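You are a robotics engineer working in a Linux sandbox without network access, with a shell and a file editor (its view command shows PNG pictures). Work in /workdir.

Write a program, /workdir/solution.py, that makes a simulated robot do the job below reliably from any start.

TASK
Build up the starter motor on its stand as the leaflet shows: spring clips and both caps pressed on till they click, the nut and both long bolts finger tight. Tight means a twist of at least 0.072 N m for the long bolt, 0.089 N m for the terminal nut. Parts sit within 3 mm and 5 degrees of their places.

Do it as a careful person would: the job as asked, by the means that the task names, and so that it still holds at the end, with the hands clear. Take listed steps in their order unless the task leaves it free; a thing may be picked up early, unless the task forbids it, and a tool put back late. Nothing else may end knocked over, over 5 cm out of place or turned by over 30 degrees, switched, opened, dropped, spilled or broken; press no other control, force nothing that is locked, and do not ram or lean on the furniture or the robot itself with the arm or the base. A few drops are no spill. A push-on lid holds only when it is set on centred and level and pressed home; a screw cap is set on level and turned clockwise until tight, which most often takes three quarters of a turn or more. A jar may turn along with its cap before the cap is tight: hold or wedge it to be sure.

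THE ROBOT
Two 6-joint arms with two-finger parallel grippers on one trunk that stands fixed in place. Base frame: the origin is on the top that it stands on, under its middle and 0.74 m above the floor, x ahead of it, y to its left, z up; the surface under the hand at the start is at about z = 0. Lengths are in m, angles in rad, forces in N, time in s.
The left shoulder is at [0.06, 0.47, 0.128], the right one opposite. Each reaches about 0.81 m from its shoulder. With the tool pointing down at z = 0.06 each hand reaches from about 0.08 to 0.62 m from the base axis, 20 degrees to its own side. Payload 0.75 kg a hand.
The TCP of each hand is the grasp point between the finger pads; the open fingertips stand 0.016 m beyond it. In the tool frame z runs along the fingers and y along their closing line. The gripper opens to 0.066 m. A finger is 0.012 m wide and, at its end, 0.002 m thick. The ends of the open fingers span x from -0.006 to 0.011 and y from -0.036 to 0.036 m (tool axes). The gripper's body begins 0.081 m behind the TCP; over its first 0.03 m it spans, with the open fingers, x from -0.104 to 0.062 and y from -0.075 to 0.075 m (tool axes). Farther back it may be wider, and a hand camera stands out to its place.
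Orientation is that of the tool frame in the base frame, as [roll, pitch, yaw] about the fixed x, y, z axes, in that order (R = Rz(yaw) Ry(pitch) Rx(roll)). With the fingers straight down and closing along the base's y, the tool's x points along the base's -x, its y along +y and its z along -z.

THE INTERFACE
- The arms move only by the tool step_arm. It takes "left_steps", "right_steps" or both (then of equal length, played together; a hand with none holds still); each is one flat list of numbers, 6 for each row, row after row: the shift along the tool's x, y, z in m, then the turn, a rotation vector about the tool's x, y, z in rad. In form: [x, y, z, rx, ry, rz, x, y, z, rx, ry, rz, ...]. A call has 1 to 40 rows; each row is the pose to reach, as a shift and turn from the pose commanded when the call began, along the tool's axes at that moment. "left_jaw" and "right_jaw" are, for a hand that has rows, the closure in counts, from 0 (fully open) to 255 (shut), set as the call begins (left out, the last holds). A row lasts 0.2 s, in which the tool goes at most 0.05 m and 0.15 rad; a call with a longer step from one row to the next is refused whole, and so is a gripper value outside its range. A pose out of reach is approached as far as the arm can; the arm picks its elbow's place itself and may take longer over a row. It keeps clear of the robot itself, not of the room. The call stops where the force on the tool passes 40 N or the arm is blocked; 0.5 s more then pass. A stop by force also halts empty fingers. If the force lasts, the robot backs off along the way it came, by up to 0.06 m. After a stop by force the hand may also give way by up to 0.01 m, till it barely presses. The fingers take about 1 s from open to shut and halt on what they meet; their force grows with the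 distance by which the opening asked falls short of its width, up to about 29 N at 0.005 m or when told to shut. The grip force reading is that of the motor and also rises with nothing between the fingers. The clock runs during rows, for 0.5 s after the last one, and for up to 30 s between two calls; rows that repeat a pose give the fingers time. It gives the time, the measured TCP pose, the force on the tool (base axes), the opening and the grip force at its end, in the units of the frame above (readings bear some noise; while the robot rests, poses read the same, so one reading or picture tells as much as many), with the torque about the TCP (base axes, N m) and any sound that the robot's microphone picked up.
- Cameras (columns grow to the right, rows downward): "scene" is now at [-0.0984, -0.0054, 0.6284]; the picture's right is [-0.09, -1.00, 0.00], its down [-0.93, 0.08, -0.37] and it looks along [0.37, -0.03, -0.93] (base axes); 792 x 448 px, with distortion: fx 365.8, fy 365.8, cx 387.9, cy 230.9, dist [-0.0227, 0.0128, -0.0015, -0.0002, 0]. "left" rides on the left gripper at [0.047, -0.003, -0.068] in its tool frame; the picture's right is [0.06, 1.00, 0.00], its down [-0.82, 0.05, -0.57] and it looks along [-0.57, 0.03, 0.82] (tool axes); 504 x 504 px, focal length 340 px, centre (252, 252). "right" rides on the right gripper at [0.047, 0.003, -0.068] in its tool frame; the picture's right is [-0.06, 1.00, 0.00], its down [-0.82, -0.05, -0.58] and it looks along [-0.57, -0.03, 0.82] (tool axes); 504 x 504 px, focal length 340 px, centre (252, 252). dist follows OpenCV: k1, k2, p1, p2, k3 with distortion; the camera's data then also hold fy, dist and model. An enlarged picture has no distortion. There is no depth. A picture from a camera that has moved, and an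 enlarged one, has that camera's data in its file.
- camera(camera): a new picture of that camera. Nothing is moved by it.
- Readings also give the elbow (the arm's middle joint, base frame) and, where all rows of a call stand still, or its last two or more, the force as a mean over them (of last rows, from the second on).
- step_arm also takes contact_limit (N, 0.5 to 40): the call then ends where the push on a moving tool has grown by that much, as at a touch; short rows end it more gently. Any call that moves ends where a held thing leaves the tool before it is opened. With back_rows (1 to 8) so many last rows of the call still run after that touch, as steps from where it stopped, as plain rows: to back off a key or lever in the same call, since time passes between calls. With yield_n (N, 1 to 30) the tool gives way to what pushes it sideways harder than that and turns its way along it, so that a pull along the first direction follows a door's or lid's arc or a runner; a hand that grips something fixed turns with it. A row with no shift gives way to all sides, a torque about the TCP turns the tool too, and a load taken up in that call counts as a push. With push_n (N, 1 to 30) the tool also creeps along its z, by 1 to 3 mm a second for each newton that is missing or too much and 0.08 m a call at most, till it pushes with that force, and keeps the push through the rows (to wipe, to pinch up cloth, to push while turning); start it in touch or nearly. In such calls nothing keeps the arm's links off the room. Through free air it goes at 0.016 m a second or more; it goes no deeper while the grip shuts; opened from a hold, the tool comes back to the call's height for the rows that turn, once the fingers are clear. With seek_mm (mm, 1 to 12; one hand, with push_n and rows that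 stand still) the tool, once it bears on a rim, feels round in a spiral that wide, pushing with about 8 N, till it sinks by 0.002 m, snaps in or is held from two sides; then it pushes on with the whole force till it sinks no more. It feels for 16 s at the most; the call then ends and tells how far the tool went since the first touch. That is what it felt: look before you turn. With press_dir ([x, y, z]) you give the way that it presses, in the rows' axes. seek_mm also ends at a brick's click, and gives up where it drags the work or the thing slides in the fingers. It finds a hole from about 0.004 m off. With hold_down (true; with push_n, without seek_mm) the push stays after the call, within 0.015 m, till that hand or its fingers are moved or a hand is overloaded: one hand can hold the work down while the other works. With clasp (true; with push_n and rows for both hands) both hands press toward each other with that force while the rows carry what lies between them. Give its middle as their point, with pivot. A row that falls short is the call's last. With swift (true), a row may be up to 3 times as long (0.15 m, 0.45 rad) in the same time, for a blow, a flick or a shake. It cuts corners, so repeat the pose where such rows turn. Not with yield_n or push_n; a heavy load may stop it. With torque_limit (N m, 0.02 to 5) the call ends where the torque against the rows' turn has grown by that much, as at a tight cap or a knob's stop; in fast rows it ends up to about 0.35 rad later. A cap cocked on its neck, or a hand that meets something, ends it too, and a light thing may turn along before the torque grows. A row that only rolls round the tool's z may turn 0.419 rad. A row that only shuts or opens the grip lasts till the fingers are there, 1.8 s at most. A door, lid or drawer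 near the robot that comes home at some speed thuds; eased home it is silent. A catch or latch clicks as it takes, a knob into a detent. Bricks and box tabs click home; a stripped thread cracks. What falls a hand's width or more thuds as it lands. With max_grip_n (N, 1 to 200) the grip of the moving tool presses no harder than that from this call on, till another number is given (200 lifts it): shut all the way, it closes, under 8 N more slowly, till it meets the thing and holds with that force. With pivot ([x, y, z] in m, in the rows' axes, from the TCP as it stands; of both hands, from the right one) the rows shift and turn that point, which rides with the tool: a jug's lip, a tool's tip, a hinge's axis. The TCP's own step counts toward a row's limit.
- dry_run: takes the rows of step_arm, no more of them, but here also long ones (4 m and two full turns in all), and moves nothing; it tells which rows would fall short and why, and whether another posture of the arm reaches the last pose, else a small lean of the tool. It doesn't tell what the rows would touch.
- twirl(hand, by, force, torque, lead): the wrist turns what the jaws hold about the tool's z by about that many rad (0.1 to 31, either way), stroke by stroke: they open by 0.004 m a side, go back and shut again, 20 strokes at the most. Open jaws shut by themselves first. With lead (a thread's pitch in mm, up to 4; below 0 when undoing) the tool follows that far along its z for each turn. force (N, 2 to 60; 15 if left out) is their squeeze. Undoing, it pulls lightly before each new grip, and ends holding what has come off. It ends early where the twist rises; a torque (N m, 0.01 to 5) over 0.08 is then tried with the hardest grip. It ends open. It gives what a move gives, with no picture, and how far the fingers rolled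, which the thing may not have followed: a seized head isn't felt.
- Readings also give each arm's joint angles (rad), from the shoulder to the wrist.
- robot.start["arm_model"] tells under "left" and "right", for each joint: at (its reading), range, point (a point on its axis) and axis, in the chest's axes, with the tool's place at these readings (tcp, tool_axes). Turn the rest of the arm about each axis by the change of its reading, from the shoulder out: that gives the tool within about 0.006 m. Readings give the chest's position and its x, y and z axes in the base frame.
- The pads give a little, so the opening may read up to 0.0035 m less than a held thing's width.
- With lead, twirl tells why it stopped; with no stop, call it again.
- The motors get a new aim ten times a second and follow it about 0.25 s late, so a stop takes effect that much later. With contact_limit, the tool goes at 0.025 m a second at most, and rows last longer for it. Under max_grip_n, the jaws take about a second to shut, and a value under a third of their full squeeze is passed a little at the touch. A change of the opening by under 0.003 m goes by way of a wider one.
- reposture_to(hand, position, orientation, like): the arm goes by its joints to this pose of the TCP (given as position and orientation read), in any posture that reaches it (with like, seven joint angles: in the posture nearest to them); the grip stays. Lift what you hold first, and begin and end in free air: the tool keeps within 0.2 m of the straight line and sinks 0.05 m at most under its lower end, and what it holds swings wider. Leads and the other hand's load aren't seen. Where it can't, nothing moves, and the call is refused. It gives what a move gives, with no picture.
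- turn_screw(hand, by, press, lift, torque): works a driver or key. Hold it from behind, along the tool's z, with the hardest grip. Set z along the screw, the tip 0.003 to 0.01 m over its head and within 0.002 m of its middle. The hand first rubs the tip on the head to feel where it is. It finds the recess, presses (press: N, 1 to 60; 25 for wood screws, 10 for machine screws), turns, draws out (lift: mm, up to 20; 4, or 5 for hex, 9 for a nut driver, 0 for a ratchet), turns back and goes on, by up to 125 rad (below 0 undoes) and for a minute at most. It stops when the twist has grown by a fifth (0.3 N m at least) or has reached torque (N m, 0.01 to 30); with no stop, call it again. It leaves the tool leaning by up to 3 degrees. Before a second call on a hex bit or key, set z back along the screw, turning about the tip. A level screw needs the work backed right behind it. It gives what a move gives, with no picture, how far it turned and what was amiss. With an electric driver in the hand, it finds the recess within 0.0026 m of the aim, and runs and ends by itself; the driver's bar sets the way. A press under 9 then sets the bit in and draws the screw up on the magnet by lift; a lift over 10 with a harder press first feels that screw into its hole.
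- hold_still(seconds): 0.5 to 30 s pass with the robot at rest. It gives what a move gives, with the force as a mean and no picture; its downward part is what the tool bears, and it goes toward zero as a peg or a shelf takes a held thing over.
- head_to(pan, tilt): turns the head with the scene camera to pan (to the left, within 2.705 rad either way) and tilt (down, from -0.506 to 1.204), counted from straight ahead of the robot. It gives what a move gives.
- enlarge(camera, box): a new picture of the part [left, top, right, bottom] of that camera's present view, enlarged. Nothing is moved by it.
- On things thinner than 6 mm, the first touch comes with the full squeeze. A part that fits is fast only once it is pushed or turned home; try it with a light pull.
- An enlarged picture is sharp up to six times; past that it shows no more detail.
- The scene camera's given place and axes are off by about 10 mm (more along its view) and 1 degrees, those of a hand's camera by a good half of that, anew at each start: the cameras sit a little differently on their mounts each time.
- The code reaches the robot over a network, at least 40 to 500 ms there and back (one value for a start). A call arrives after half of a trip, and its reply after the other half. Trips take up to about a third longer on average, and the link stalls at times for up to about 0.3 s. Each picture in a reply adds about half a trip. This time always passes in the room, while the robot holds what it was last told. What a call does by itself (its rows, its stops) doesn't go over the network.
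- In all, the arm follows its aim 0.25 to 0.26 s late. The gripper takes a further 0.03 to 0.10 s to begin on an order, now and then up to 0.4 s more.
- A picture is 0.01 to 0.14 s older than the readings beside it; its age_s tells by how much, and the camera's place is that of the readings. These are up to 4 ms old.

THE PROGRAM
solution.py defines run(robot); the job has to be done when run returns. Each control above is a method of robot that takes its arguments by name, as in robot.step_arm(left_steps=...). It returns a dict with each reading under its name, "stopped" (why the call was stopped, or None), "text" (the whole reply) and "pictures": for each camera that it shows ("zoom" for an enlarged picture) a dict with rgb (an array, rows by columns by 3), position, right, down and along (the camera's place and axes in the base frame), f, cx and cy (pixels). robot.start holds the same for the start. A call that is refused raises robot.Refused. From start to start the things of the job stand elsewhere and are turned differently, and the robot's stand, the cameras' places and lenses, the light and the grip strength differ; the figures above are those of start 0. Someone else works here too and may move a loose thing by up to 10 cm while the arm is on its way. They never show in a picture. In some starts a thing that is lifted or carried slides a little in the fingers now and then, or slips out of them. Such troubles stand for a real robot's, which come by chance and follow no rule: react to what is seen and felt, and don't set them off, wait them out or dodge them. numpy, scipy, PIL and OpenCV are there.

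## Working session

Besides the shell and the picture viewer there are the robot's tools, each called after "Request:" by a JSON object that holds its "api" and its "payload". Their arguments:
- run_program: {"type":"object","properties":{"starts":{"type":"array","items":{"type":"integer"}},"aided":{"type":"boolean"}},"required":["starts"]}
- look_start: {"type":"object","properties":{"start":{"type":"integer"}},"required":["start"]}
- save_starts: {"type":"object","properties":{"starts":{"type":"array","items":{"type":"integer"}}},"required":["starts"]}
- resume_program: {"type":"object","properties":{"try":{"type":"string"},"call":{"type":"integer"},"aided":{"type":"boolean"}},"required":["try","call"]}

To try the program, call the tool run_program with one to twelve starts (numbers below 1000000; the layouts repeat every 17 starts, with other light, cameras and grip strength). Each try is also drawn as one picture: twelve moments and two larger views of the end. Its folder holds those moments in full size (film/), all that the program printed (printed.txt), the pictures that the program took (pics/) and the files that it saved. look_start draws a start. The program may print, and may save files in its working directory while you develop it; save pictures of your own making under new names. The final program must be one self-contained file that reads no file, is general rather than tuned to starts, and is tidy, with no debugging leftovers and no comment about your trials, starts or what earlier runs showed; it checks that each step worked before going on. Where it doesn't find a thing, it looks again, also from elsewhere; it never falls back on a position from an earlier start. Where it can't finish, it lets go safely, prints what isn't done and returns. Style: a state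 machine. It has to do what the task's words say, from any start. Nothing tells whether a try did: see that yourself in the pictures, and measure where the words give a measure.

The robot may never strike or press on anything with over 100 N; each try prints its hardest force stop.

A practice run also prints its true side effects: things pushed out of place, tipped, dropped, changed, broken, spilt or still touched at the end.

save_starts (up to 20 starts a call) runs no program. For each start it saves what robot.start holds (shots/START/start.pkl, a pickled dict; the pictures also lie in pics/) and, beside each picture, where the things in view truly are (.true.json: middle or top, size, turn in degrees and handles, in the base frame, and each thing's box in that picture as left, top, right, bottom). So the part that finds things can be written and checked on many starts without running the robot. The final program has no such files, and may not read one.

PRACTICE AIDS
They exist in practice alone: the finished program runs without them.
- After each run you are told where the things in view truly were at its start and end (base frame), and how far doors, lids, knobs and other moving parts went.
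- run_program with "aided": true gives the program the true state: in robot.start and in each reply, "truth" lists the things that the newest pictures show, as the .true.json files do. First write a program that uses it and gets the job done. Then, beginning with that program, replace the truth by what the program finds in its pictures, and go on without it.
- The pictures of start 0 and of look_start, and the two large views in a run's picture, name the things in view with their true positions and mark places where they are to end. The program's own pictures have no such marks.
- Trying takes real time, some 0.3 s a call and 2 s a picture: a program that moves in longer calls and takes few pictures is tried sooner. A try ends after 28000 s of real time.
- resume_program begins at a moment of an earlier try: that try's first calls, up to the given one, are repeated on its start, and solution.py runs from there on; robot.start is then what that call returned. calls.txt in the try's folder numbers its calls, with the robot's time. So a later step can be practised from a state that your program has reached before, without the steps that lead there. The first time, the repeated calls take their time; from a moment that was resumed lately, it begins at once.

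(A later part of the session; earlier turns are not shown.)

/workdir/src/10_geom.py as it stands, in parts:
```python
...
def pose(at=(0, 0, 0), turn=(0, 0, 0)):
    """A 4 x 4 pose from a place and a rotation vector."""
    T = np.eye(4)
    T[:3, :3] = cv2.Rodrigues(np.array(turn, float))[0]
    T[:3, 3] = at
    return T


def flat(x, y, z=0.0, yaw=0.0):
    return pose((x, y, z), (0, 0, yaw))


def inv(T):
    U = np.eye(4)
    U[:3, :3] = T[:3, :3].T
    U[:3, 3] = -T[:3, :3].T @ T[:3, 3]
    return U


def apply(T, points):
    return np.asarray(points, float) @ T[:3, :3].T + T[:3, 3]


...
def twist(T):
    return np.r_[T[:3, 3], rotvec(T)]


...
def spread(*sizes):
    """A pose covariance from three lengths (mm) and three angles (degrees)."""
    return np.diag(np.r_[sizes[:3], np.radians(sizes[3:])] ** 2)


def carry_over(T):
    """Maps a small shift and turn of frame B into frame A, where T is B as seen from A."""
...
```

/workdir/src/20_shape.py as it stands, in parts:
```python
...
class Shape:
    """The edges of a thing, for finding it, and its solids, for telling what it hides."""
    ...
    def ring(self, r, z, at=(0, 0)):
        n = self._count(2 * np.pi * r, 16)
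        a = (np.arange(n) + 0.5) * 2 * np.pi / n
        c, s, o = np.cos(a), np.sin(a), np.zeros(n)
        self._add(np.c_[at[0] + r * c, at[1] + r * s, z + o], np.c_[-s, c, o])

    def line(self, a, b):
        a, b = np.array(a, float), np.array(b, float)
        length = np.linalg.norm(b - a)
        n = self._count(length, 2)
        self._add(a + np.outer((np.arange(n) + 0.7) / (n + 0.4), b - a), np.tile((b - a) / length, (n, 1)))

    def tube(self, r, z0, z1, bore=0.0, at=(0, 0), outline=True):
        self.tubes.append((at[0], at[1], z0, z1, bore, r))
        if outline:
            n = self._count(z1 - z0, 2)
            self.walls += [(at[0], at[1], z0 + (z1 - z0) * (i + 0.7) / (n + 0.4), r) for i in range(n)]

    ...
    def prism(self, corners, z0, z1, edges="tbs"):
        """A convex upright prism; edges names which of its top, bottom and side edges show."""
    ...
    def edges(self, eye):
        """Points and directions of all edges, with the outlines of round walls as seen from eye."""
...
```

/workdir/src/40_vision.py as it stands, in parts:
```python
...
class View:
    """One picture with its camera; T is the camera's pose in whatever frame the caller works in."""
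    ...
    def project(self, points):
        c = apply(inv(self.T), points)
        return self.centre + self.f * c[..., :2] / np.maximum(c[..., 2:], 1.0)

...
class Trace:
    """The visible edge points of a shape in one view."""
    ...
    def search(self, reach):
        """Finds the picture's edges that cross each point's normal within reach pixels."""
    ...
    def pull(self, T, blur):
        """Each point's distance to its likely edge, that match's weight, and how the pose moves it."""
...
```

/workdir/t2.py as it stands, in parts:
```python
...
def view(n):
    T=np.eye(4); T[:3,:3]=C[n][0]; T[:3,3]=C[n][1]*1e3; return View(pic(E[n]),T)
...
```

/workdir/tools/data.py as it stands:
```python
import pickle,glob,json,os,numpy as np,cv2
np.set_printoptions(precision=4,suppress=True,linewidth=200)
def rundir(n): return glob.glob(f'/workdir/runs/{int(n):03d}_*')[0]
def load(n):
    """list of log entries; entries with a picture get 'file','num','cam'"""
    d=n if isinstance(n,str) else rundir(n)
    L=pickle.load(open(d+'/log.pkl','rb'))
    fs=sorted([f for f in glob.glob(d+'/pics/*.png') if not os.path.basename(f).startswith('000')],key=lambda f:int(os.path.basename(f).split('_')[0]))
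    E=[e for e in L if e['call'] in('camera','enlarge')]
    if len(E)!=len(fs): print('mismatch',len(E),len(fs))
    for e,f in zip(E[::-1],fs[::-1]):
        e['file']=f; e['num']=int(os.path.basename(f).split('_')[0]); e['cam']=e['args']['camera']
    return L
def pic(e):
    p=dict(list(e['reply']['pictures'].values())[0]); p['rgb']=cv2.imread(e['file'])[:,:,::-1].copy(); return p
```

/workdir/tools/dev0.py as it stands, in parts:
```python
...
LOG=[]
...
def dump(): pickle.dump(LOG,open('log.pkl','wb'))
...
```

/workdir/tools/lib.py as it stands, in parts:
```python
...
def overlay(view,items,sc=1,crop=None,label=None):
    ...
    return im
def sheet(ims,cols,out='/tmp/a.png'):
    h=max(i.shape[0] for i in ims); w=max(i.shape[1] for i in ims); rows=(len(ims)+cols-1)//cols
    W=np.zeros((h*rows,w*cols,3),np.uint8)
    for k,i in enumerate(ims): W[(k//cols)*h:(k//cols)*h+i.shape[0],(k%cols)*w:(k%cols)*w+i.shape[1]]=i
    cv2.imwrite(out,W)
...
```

```bash
cd /workdir; cat > tools/ba.py <<'E'
from lib import *
class Dev(Shape):
    def __init__(s,spacing=1.5,counts=None):
        super().__init__(spacing); s.replay=list(counts) if counts else None; s.counts=[]
    def _count(s,l,least):
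        n=s.replay.pop(0) if s.replay is not None else super()._count(l,least); s.counts.append(n); return n
    def hull(s,c):
        if s.replay is None: super().hull(c)
class Par(dict):
    """p('name',initial,sigma) declares and reads a dimension"""
    def __init__(s): s.sig={}
    def __call__(s,n,v=None,sig=1.5):
        if n not in s: s[n]=float(v)
        if v is not None and n not in s.sig: s.sig[n]=sig; s.__dict__.setdefault('ini',{})[n]=float(v)
        return s[n]
class Body:
    def __init__(s,build,T,cov,spacing=1.5): s.build=build; s.T=T; s.T0=T.copy(); s.cov=cov; s.spacing=spacing
    def make(s,P,counts=None):
        d=Dev(s.spacing,counts); s.build(d,P); return d
class Cam:
    def __init__(s,views,T,cov): s.views=views; s.T=T; s.T0=T.copy(); s.cov=cov; s.others=[]; s.sees=None
def ba(P,bodies,cams,reaches=(5,3,2,2),free=True,verbose=True):
    for reach in reaches:
        shapes=[b.make(P) for b in bodies]
        names=[n for n in P.sig if P.sig[n]>0] if free else []
        tr=[]
        for ci,c in enumerate(cams):
            for v in c.views:
                v.T=c.T
                oth=[(sh,c.T@U,g) for sh,U,g in c.others]
                for bi,b in enumerate(bodies):
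                    if c.sees is not None and bi not in c.sees: continue
                    t=Trace(v,shapes[bi],b.T,oth+[(shapes[j],bodies[j].T,0.3) for j in range(len(bodies)) if j!=bi and (c.sees is None or j in c.sees)])
                    if len(t.index)>=6: t.search(reach+1); tr.append((ci,bi,t))
        for blur in np.linspace(reach*0.6,max(reach*0.3,0.8),3):
            cur=[b.make(P,s.counts) for b,s in zip(bodies,shapes)]
            pert={}
            for n in names:
                P[n]+=0.01
                for bi,b in enumerate(bodies):
                    d=b.make(P,shapes[bi].counts)
                    if not(np.array_equal(d.points,cur[bi].points) and d.walls==cur[bi].walls): pert[n,bi]=d
                P[n]-=0.01
            N=len(names)+6*len(cams)+6*len(bodies); H=np.zeros((N,N)); g=np.zeros(N)
            for i,n in enumerate(names): H[i,i]=1/P.sig[n]**2; g[i]=(P.ini[n]-P[n])/P.sig[n]**2
            for k,o in enumerate(cams+bodies):
                a=len(names)+6*k; F=np.linalg.inv(o.cov); H[a:a+6,a:a+6]=F; g[a:a+6]=-F@twist(inv(o.T0)@o.T)
            stat={}
            for ci,bi,t in tr:
                b=bodies[bi]; t.view.T=cams[ci].T; eye=apply(inv(b.T),t.view.T[:3,3])
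                t.points=cur[bi].edges(eye)[0][t.index]
                gap,w,J,best=t.pull(b.T,blur); w=w/(0.5*blur)**2/max(2,len(gap)/60)
                JJ=np.zeros((len(gap),N))
                for i,n in enumerate(names):
                    if (n,bi) in pert: JJ[:,i]=((pert[n,bi].edges(eye)[0][t.index]-t.points)*J[:,:3]).sum(1)/0.01
                a=len(names)+6*ci; JJ[:,a:a+6]=-J@carry_over(inv(b.T)@t.view.T)
                a=len(names)+6*(len(cams)+bi); JJ[:,a:a+6]=J
                H+=JJ.T@(JJ*w[:,None]); g+=JJ.T@(w*gap)
                nm=shapes[bi].names
                for i,x in zip(t.index,best): stat.setdefault((bi,nm[i] if i<len(nm) else 'walls'),[]).append(x)
                stat.setdefault(('cam',ci),[]).extend(best)
            x=np.linalg.solve(H,g)
            for i,n in enumerate(names): P[n]+=x[i]
            for k,o in enumerate(cams+bodies):
                d=x[len(names)+6*k:][:6]; o.T=o.T@pose(d[:3],d[3:])
    for c in cams:
        for v in c.views: v.T=c.T
    sd=np.sqrt(np.diag(np.linalg.inv(H)))
    if verbose:
        print(' '.join(f'{n}={P[n]:.2f}'+(f'(~{sd[i]:.1f})' if sd[i]>0.15 else '') for i,n in enumerate(names)))
        print('scores',' '.join(f'{k[0]}:{k[1]}={np.mean(v):.2f}' for k,v in stat.items()))
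def lathe_map(items,rmax,z0,z1,at=(0,0),step=0.1,out='/tmp/a.png',sc=1,arc=None):
    """edge evidence for circles of radius r at height z; items: (view,T of body)"""
    rs=np.arange(0.5,rmax,step); zs=np.arange(z1,z0,-step); acc=np.zeros((len(zs),len(rs)))
    R,Z=np.meshgrid(rs,zs)
    for v,T in items:
        gx,gy=(cv2.Sobel(v.tone,cv2.CV_32F,d,1-d,scale=1/8) for d in (1,0))
        for a in np.arange(48)*2*np.pi/48:
            Pt=np.stack([at[0]+R*np.cos(a),at[1]+R*np.sin(a),Z],-1)
            p=v.project(apply(T,Pt)); q=v.project(apply(T,Pt+0.1*np.array([-np.sin(a),np.cos(a),0])))-p
            q/=np.linalg.norm(q,axis=2,keepdims=True); p=p.astype(np.float32)
            X,Y=(cv2.remap(g,p,None,cv2.INTER_LINEAR) for g in (gx,gy))
            ac=np.linalg.norm(X*q[...,1:]-Y*q[...,:1],axis=2); al=np.linalg.norm(X*q[...,:1]+Y*q[...,1:],axis=2)
            s=np.maximum(ac-3*al,0); acc+=s/(s+0.05)
    acc/=48*len(items)
    pk=np.argwhere((acc>=cv2.dilate(acc,np.ones((11,7),np.uint8))))
    pk=pk[np.argsort(-acc[tuple(pk.T)])][:24]
    print(' '.join(f'(r{rs[j]:.1f} z{zs[i]:.1f} {acc[i,j]:.2f})' for i,j in pk))
    im=cv2.applyColorMap((255*(acc/acc.max())).astype(np.uint8),cv2.COLORMAP_INFERNO); im=cv2.resize(im,None,fx=sc,fy=sc)
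    for z in range(int(np.ceil(z0/5)*5),int(z1),5): y=int((z1-z)/step*sc); cv2.putText(im,str(z),(0,y+4),0,0.35,(255,255,255)); im[y,::8]=255
    for r in range(5,int(rmax),5): x=int((r-0.5)/step*sc); cv2.putText(im,str(r),(x-5,10),0,0.35,(255,255,255)); im[::8,x]=255
    return im
E
cat > tools/models.py <<'E'
import numpy as np
def stand(s,p):
    s.name='plate'; s.box(p('px0',-70),p('px1',70),p('py0',-115),p('py1',75),0,p('pz',3),edges='')
    c=[(p('px0'),p('py0')),(p('px1'),p('py0')),(p('px1'),p('py1')),(p('px0'),p('py1'))]
    for a,b in zip(c,c[1:]+c[:1]): s.line(a+(p('pz'),),b+(p('pz'),)); s.line(a+(p('pzb',0.3),),b+(p('pzb'),))
    s.name='washer'
    for x in (p('bx0',-58),p('bx1',58)):
        for y in (p('by0',-103),p('by1',63)):
            s.ring(p('wr',6),p('wz',4),(x,y)); s.tube(4,3,7,at=(x,y),outline=False)
    s.name='rim'; s.ring(p('ro',37),p('rz',78)); s.ring(p('ri',33),p('rz')); 
    s.name='ledge'; s.ring(p('lr',28),p('lz',73.5))
    s.tube(p('ro'),p('lz'),p('rz'),p('ri')); s.tube(p('ro'),50,p('lz'),p('lr'))
    s.tube(28,40,50,outline=False)
    for x in (-p('hx',43.6),p('hx')):
        s.name='boss'; s.tube(p('hr',6.5),62,p('hz',78)-0.5,at=(x,0)); s.ring(p('hr2',6),p('hz'),(x,0))
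        s.name='hole'; s.ring(p('hi',3),p('hiz',75.5),(x,0)) if 0 else None
    s.name='foot'
    F=[(p('f1x',-36.4),p('f1y',36.6)),(p('f2x',-44.7),p('f2y',-36.5)),(p('f3x',35.8),p('f3y',36.5))]
    for f in F: s.ring(p('fr',9),p('fz',48),f); s.tube(p('fr'),40,p('fz'),at=f,outline=False)
    s.prism([(-43,42),(-52,-40),(0,-32),(40,0),(42,42)],40,46,edges='')
    so=(p('sx',1),p('sy',-70.5))
    s.name='sol'; s.tube(p('sr',20.4),120,p('sz',139)-1,at=so); s.tube(p('sr2',20),80,120,at=so); s.tube(22,50,75,at=so,outline=False); s.ring(p('srt',19.5),p('sz'),so)
    s.name='stud'; a=(p('sx'),p('s1y',-62.8)); s.tube(p('s1r',3.8),143,p('s1z',156)-1,at=a); s.ring(p('s1t',3),p('s1z'),a)
    s.name='stud2';a=(p('sx'),p('s2y',-84)); s.tube(p('s2r',3.8),138,p('s2z',144)-1,at=a); s.ring(p('s2t',3),p('s2z'),a)
    s.tube(7,138,141,at=(p('sx'),p('s1y')),outline=False)
def fingers_rough(w=66):
    from lib import Shape
    s=Shape()
    for g in (1,-1):
        s.hull([(x,g*y,z) for x,y,z in [(-8,w/2-3,19),(12,w/2-3,19),(-8,w/2+6,19),(12,w/2+6,19),(-22,w/2-3,-70),(28,w/2-3,-70),(-22,w/2+28,-70),(28,w/2+28,-70)]])
    return s
E
cat > t3.py <<'E'
import sys; sys.path.insert(0,'tools')
from ba import *
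import models
L=load(5); E={e['num']:e for e in L if 'num' in e}; C=pickle.load(open('/tmp/cams5.pkl','rb'))
def toolT(e,h):
    r=e['reply']; T=np.eye(4); T[:3,:3]=Rotation.from_euler('xyz',r[h+'_orientation']).as_matrix(); T[:3,3]=np.array(r[h+'_position'])*1e3; return T
print([k for k in E[20]['reply']])
cams=[]; FR=models.fingers_rough()
for ns in [(3,4),(20,21),(23,24),(30,31),(33,34),(36,37),(40,41),(43,44)]:
    n=ns[0]; T=np.eye(4); T[:3,:3]=Rotation.from_matrix(C[n][0]).as_matrix(); T[:3,3]=C[n][1]*1e3
    c=Cam([View(pic(E[k]),T) for k in ns],T,spread(3,3,3,.5,.5,.5)); cams.append(c)
    if n>5:
        last=[e for e in L if e['n']<E[n]['n'] and 'right_position' in e['reply']][-1]
        c.others=[(FR,inv(View(pic(E[n])).T)@toolT(last,'right'),1)]
P=Par(); B=Body(models.stand,flat(186.7,4.8),spread(.01,.01,.01,.001,.001,.001),2)
ba(P,[B],cams,(8,6,4,3,2,2))
sh=B.make(P)
sheet([overlay(c.views[k],[(sh,B.T,[(s,c.T@U,g) for s,U,g in c.others])],1) for c,k in [(cams[0],0),(cams[1],0),(cams[2],1),(cams[5],0),(cams[6],0),(cams[7],0)]],3)
pickle.dump(([c.T for c in cams],dict(P)),open('/tmp/ba5.pkl','wb'))
E
time python3 t3.py
```

```text
['stopped', 'text', 'taken', 'truth', 'pictures']
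px0=-70.46(~0.2) px1=70.12(~0.2) py0=-115.63(~0.3) py1=75.43(~0.2) pz=1.26(~0.5) pzb=1.19(~0.5) bx0=-57.69(~0.2) bx1=56.94(~0.2) by0=-102.60(~0.3) by1=62.28(~0.2) wr=6.19 wz=3.43(~0.6) ro=37.18 rz=77.45(~0.4) ri=32.11 lr=28.08 lz=74.30(~0.4) hx=43.62 hr=7.38 hz=78.01(~0.4) hr2=6.24 f1x=-36.87 f1y=36.17 f2x=-44.77 f2y=-36.56 f3x=35.85(~0.2) f3y=35.83(~0.2) fr=9.40 fz=47.76(~0.5) sx=-0.16 sy=-70.87(~0.2) sr=20.49 sz=136.88(~0.5) sr2=20.46 srt=19.33 s1y=-62.39(~0.2) s1r=3.80 s1z=157.97(~0.5) s1t=3.78 s2y=-83.53(~0.3) s2r=3.96 s2z=146.75(~0.5) s2t=3.62
scores 0:plate=0.81 0:washer=0.64 0:rim=0.54 0:ledge=0.83 0:boss=0.31 0:foot=0.63 0:sol=0.42 0:stud=0.38 0:stud2=0.49 0:walls=0.50 cam:0=0.72 cam:1=0.57 cam:2=0.66 cam:3=0.58 cam:4=0.66 cam:5=0.64 cam:6=0.72 cam:7=0.71
real	0m3.755s
user	0m5.947s
sys	0m0.533s
```

View /tmp/a.png

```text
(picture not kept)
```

```bash
cd /workdir; ls . src tools runs
cat >> t3.py <<'E'
items=[(v,B.T) for c in cams for v in c.views]
ims=[lathe_map(items,40,30,82,step=0.1,sc=1.4)]
ims.append(lathe_map(items,26,60,162,at=(0,P['sy']),step=0.14))
ims.append(lathe_map(items,10,60,84,at=(-P['hx'],0),step=0.05,sc=1.4))
ims.append(lathe_map(items,10,132,162,at=(0,P['s1y']),step=0.05,sc=1.2))
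ims.append(lathe_map(items,10,132,162,at=(0,P['s2y']),step=0.05,sc=1.2))
cv2.imwrite('/tmp/a.png',np.hstack([np.pad(i,((0,740-i.shape[0]),(0,6),(0,0))) for i in ims]))
E
time python3 t3.py | tail -5
```

```text
.:
pics
runs
shots
solution.py
src
start0
t0.py
t1.py
t2.py
t3.py
tools

runs:
002_start0
003_start0
004_start0
005_start0

src:
10_geom.py
20_shape.py
40_vision.py

tools:
ba.py
data.py
dev0.py
lib.py
models.py
mont.py
['stopped', 'text', 'taken', 'truth', 'pictures']
px0=-70.46(~0.2) px1=70.12(~0.2) py0=-115.63(~0.3) py1=75.43(~0.2) pz=1.26(~0.5) pzb=1.19(~0.5) bx0=-57.69(~0.2) bx1=56.94(~0.2) by0=-102.60(~0.3) by1=62.28(~0.2) wr=6.19 wz=3.43(~0.6) ro=37.18 rz=77.45(~0.4) ri=32.11 lr=28.08 lz=74.30(~0.4) hx=43.62 hr=7.38 hz=78.01(~0.4) hr2=6.24 f1x=-36.87 f1y=36.17 f2x=-44.77 f2y=-36.56 f3x=35.85(~0.2) f3y=35.83(~0.2) fr=9.40 fz=47.76(~0.5) sx=-0.16 sy=-70.87(~0.2) sr=20.49 sz=136.88(~0.5) sr2=20.46 srt=19.33 s1y=-62.39(~0.2) s1r=3.80 s1z=157.97(~0.5) s1t=3.78 s2y=-83.53(~0.3) s2r=3.96 s2z=146.75(~0.5) s2t=3.62
scores 0:plate=0.81 0:washer=0.64 0:rim=0.54 0:ledge=0.83 0:boss=0.31 0:foot=0.63 0:sol=0.42 0:stud=0.38 0:stud2=0.49 0:walls=0.50 cam:0=0.72 cam:1=0.57 cam:2=0.66 cam:3=0.58 cam:4=0.66 cam:5=0.64 cam:6=0.72 cam:7=0.71
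(r28.1 z74.3 0.63) (r20.8 z58.9 0.56) (r32.1 z77.3 0.51) (r32.6 z76.7 0.49) (r37.2 z78.2 0.49) (r33.2 z78.3 0.47) (r14.5 z43.9 0.47) (r15.0 z46.4 0.46) (r13.8 z40.9 0.45) (r31.8 z74.9 0.44) (r27.7 z67.2 0.39) (r19.8 z48.3 0.38) (r19.5 z49.2 0.38) (r29.1 z80.3 0.32) (r29.5 z81.8 0.29) (r28.4 z77.7 0.27) (r16.3 z51.9 0.25) (r35.8 z70.6 0.25) (r36.4 z72.5 0.25) (r19.8 z54.1 0.24) (r22.3 z55.5 0.24) (r32.4 z70.5 0.24) (r35.2 z74.0 0.24) (r17.1 z55.5 0.23)Traceback (most recent call last):
  File "/workdir/t3.py", line 21, in <module>
    ims=[lathe_map(items,40,30,82,step=0.1,sc=1.4)]
         ~~~~~~~~~^^^^^^^^^^^^^^^^^^^^^^^^^^^^^^^^
  File "/workdir/tools/ba.py", line 90, in lathe_map
    for z in range(int(np.ceil(z0/5)*5),int(z1),5): y=int((z1-z)/step*sc); cv2.putText(im,str(z),(0,y+4),0,0.35,(255,255,255)); im[y,::8]=255
                                                                                                                                ~~^^^^^^^
IndexError: index 728 is out of bounds for axis 0 with size 728

real	0m47.204s
user	0m48.208s
sys	0m4.246s
```

View /tmp/a.png

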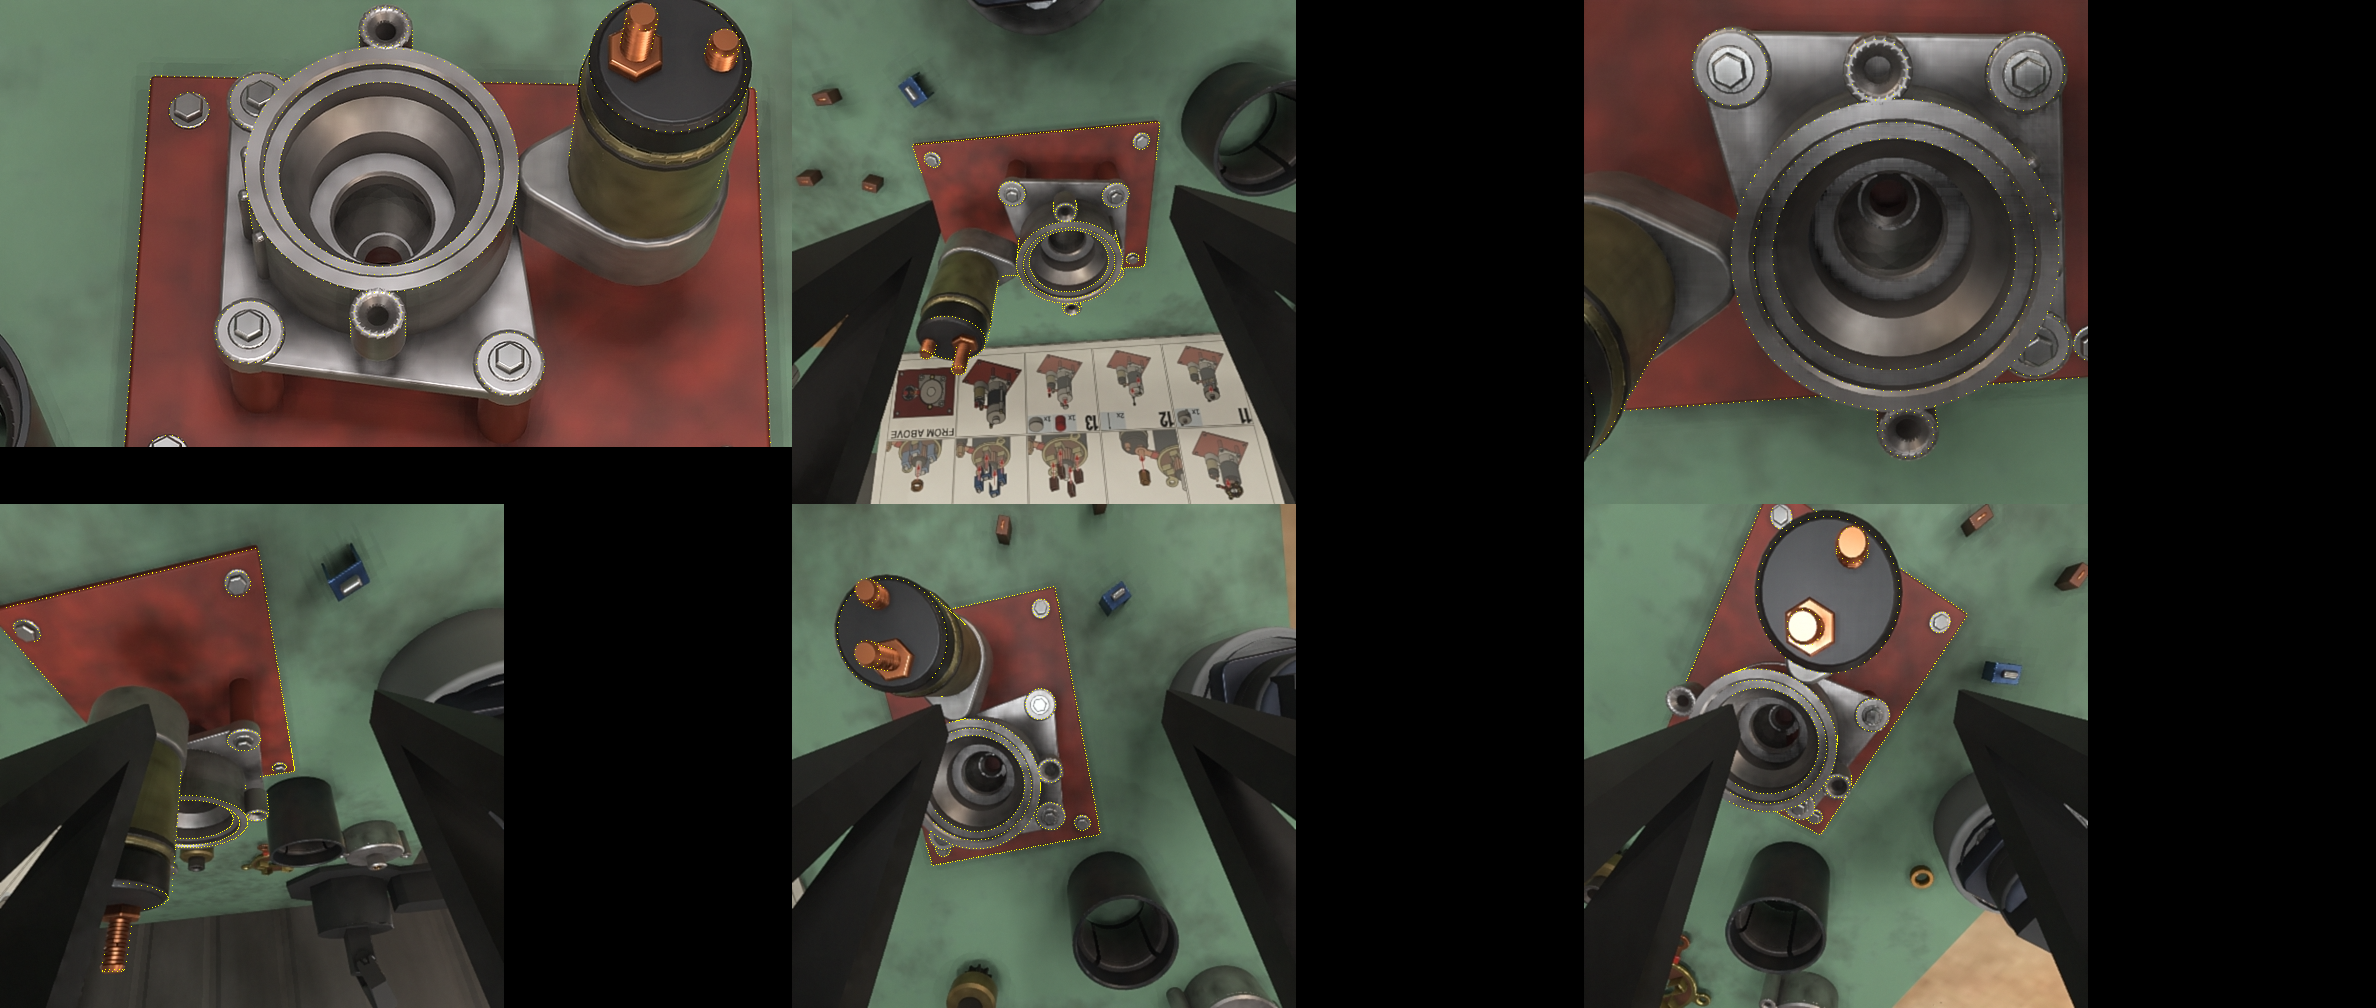

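```bash
cd /workdir; sed -i 's/y=int((z1-z)\/step\*sc);/y=min(im.shape[0]-1,int((z1-z)\/step*sc));/' tools/ba.py
cat > tools/kin.py <<'E'
def fk(q,h):
    s=1 if h=='right' else -1
    T=pose((60,-470*s,128),(0,0,s*q[0]))@pose(turn=(0,q[1],0))@pose((60,0,300),(0,q[2],0))@pose(turn=(0,0,s*q[3]))@pose((0,0,300),(0,q[4],0))@pose(turn=(0,0,s*q[5]))@pose((0,0,200))
    return T
def jac(q,h):
    T=fk(q,h); return np.array([twist(inv(T)@fk(q+d,h))*1e5 for d in np.eye(6)*1e-5]).T
def ik(T,q,h):
    q=np.array(q,float)
    for i in range(30):
        e=twist(inv(fk(q,h))@T); d=np.linalg.solve(jac(q,h),e); q+=d*min(1,0.4/(np.abs(d).max()+1e-12))
        if np.abs(d).max()<1e-6: break
    return q
def toolT(r,h):
    T=np.eye(4); T[:3,:3]=Rotation.from_euler('xyz',r[h+'_orientation']).as_matrix(); T[:3,3]=np.array(r[h+'_position'])*1e3; return T
def qread(r,h): return np.array(r[h+'_joint angles'])[[0,1,3,4,5,6]]
def down(x,y,z,yaw=0,pitch=0): return flat(x,y,z,yaw)@pose(turn=(0,np.pi+pitch,0))
E
cat src/10_geom.py tools/kin.py tools/dev0.py - > solution.py <<'E'
def main(robot):
    H=('left','right'); cmd={h:toolT(robot.start,h) for h in H}; Q={h:qread(robot.start,h) for h in H}
    def go(qs,hold=2):
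        a={}; n=1
        D={h:twist(inv(cmd[h])@fk(qs[h],h)) for h in H}
        for d in D.values(): n=max(n,int(np.ceil(np.linalg.norm(d[:3])/40)),int(np.ceil(np.linalg.norm(d[3:])/0.13)))
        for h in H: a[h+'_steps']=[float(x) for i in range(n+hold) for x in D[h]*min(1,(i+1)/n)*[.001,.001,.001,1,1,1]]; cmd[h]=fk(qs[h],h); Q[h]=qs[h]
        r=robot.step_arm(**a); LOG[-1]['qc']={h:qs[h].copy() for h in H}
        if r['stopped']: print(r['stopped'])
    go({'left':ik(down(200,260,250),Q['left'],'left'),'right':ik(down(170,-100,260),Q['right'],'right')})
    go({'left':ik(down(170,260,130),Q['left'],'left'),'right':ik(down(187,5,220),Q['right'],'right')})
    robot.tag='ramp'
    sg=np.array([1,1,-1,1,1,1])
    for d in [3]*3+[1]*14+[-3]*10+[-1]*14+[3]*10+[1]*6:
        go({h:Q[h]+sg*d*np.array([.0005,.0012,.001,.0007,.0007,.001]) for h in H})
    robot.tag='rand'
    rng=np.random.default_rng(0)
    for i in range(40):
        l=down(rng.uniform(120,300),rng.uniform(170,330),rng.uniform(110,260),rng.uniform(-1.5,1),rng.uniform(-.2,.2))
        r=down(rng.uniform(130,250),rng.uniform(-330,-60) if i%2 else rng.uniform(-120,-60),rng.uniform(235,300),rng.uniform(-1,1.5),rng.uniform(-.2,.2))
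        go({'left':ik(l,Q['left'],'left'),'right':ik(r,Q['right'],'right')},hold=3)
        go({h:Q[h]+rng.choice([-1,1],6)*np.array([.02,.06,.05,.03,.03,.05])*(0.6 if h=='right' else 1) for h in H},hold=3)
E
cat > t4.py <<'E'
import sys; sys.path.insert(0,'tools')
from lib import *
exec(open('tools/kin.py').read())
L=load(int(sys.argv[1]))
for h in ('left','right'):
    R=[e for e in L if 'qc' in e]
    qr=np.array([qread(e['reply'],h) for e in R]); qi=np.array([ik(toolT(e['reply'],h),q,h) for e,q in zip(R,qr)]); qc=np.array([e['qc'][h] for e in R])
    print(h,'ik-read',(qi-qr).mean(0)*1e3,(qi-qr).std(0)*1e3)
    pickle.dump((qc,qi,qr,[e['tag'] for e in R],[e['reply'] for e in R]),open(f'/tmp/j_{h}.pkl','wb'))
im=np.full((600,1200,3),255,np.uint8)
for k,h in enumerate(('left','right')):
    qc,qi,qr,tag,_=pickle.load(open(f'/tmp/j_{h}.pkl','rb')); m=np.array(tag)=='ramp'
    for j in range(6):
        c=qc[m,j]; q=qi[m,j]; c0=c.mean(); s=90/np.abs(np.r_[c-c0,q-c0]).max()
        for arr,col in((c,(0,0,0)),(q,(0,0,255))):
            pts=np.c_[j*200+5+np.arange(m.sum())*3.3,k*300+150-(arr-c0)*s*1.4].astype(np.int32); cv2.polylines(im,[pts],False,col)
        cv2.putText(im,f'{h} {j+1} span {np.ptp(c)*1e3:.0f}',(j*200,k*300+14),0,0.45,(0,0,0))
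        if h=='right': print(j+1,'cmd-q',((c-q)*1e3).round(0).astype(int).tolist())
cv2.imwrite('/tmp/a.png',im)
E
```

```text
(no output)
```

Request:
{"api": "run_program", "payload": {"starts": [0], "aided": true}}

```text
start 0: the program ran to its end; ended at 258 s after 139 calls; force stops 0; side effects: none; picture: runs/006_start0/film.png
truly, at the start (base frame, m): drive pinion middle [0.243, 0.191, 0.022], turned -69.0 degrees; round centre plate middle [0.335, 0.28, 0.01], turned -79.0 degrees; field housing middle [0.116, 0.132, 0.032], turned -91.0 degrees; small armature middle [0.26, -0.253, 0.093], turned -90.0 degrees; strapped brush holder middle [0.167, 0.291, 0.008], turned -85.0 degrees; thrust collar middle [0.022, 0.072, 0.004], turned -88.0 degrees; eared end cover middle [0.035, 0.256, 0.023], turned -110.0 degrees; copper brush middle [0.143, -0.151, 0.008], turned -113.0 degrees; copper brush middle [0.138, -0.26, 0.008], turned -110.0 degrees; copper brush middle [0.075, -0.157, 0.008], turned -90.0 degrees; copper brush middle [0.133, -0.201, 0.008], turned -96.0 degrees; spring clip middle [0.076, -0.092, 0.012], turned -66.0 degrees; spring clip middle [0.182, -0.267, 0.012], turned -106.0 degrees; spring clip middle [0.058, -0.285, 0.012], turned -76.0 degrees; spring clip middle [0.174, -0.393, 0.012], turned -103.0 degrees; long bolt middle [0.26, -0.31, 0.063], turned -90.0 degrees
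truly, at the end (base frame, m): drive pinion middle [0.243, 0.191, 0.022], turned -69.0 degrees; round centre plate middle [0.335, 0.28, 0.01], turned -79.0 degrees; field housing middle [0.116, 0.132, 0.032], turned -91.0 degrees; small armature middle [0.26, -0.253, 0.093], turned -90.0 degrees; strapped brush holder middle [0.167, 0.291, 0.008], turned -85.0 degrees; thrust collar middle [0.022, 0.072, 0.004], turned -88.0 degrees; eared end cover middle [0.035, 0.256, 0.023], turned -110.0 degrees; copper brush middle [0.143, -0.151, 0.008], turned -113.0 degrees; copper brush middle [0.138, -0.26, 0.008], turned -110.0 degrees; copper brush middle [0.075, -0.157, 0.008], turned -90.0 degrees; copper brush middle [0.133, -0.201, 0.008], turned -96.0 degrees; spring clip middle [0.076, -0.092, 0.012], turned -66.0 degrees; spring clip middle [0.182, -0.267, 0.012], turned -106.0 degrees; spring clip middle [0.058, -0.285, 0.012], turned -76.0 degrees; spring clip middle [0.174, -0.393, 0.012], turned -103.0 degrees; long bolt middle [0.26, -0.31, 0.063], turned -90.0 degrees
```

```bash
cd /workdir; python3 t4.py 6
```

```text
left ik-read [ 0.1152 -1.6896  0.9513 -0.4777  0.458   0.963 ] [0.7666 0.8663 0.7912 0.8559 0.9123 1.207 ]
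right ik-read [ 0.169  -1.4161  0.7895 -0.5789  0.5995  0.708 ] [0.7402 0.9189 1.3685 0.8789 1.3018 1.0199]
1 cmd-q [-3, -2, -2, -2, -2, -2, -3, -3, -3, -2, -1, -1, -1, 0, -1, 0, -1, -2, -3, -1, -3, -4, -4, -4, -5, -4, -5, -5, -4, -4, -3, -3, -3, -4, -4, -5, -5, -5, -6, -5, -5, -3, -1, -2, 0, 0, 0, 0, -2, -2, -2, -3, -2, -1, -1, 0, -1]
2 cmd-q [9, 3, 4, 0, 1, 2, 3, 3, -2, -2, 1, 2, 0, 1, 2, 3, 1, -3, -7, -11, -14, -16, -22, -25, -30, -30, -34, -35, -37, -37, -37, -38, -40, -39, -40, -41, -40, -41, -43, -40, -39, -35, -31, -28, -23, -18, -14, -14, -6, -5, -3, -1, 0, -1, 0, -2, -1]
3 cmd-q [-13, -7, -9, -2, -1, -2, -3, -4, -2, -1, -4, -3, 0, -1, -2, -2, -3, 1, 5, 9, 12, 6, 13, 15, 18, 15, 18, 20, 13, 8, 8, 10, 14, 12, 13, 14, 13, 15, 17, 9, 7, 4, 0, 1, 3, -1, 2, 9, -1, 5, 3, 0, 0, 3, 2, 2, 2]
4 cmd-q [7, 9, 11, 14, 15, 14, 14, 15, 8, 9, 9, 10, 11, 11, 12, 13, 13, 11, 9, 7, 8, 8, 5, 3, 2, 9, 7, 6, 5, 5, 4, 4, 3, 9, 9, 8, 7, 6, 5, 6, 5, 7, 9, 11, 8, 9, 9, 11, 12, 14, 16, 7, 8, 8, 9, 9, 10]
5 cmd-q [6, 2, 7, -1, -1, 0, 1, 1, -2, -2, 1, 1, -2, -1, 0, 1, 3, 1, -2, -7, -9, -3, -9, -11, -13, -12, -14, -15, -7, -5, -5, -7, -10, -7, -9, -10, -9, -11, -12, -5, -3, -1, 1, 0, -4, 0, -4, -7, 1, -4, -2, 1, 1, -5, -4, -2, -1]
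6 cmd-q [0, 2, 3, 5, 6, 6, 5, 6, 1, 0, 1, 2, 2, 3, 1, 1, 2, 1, -3, -4, -1, -3, -5, -7, -8, -1, -2, -1, -1, -2, 0, -1, -2, -2, -3, -4, -5, -6, -7, -5, -6, -3, 0, 2, 6, 8, 3, 3, 2, 4, 5, 4, 5, -2, -1, 0, -1]
```

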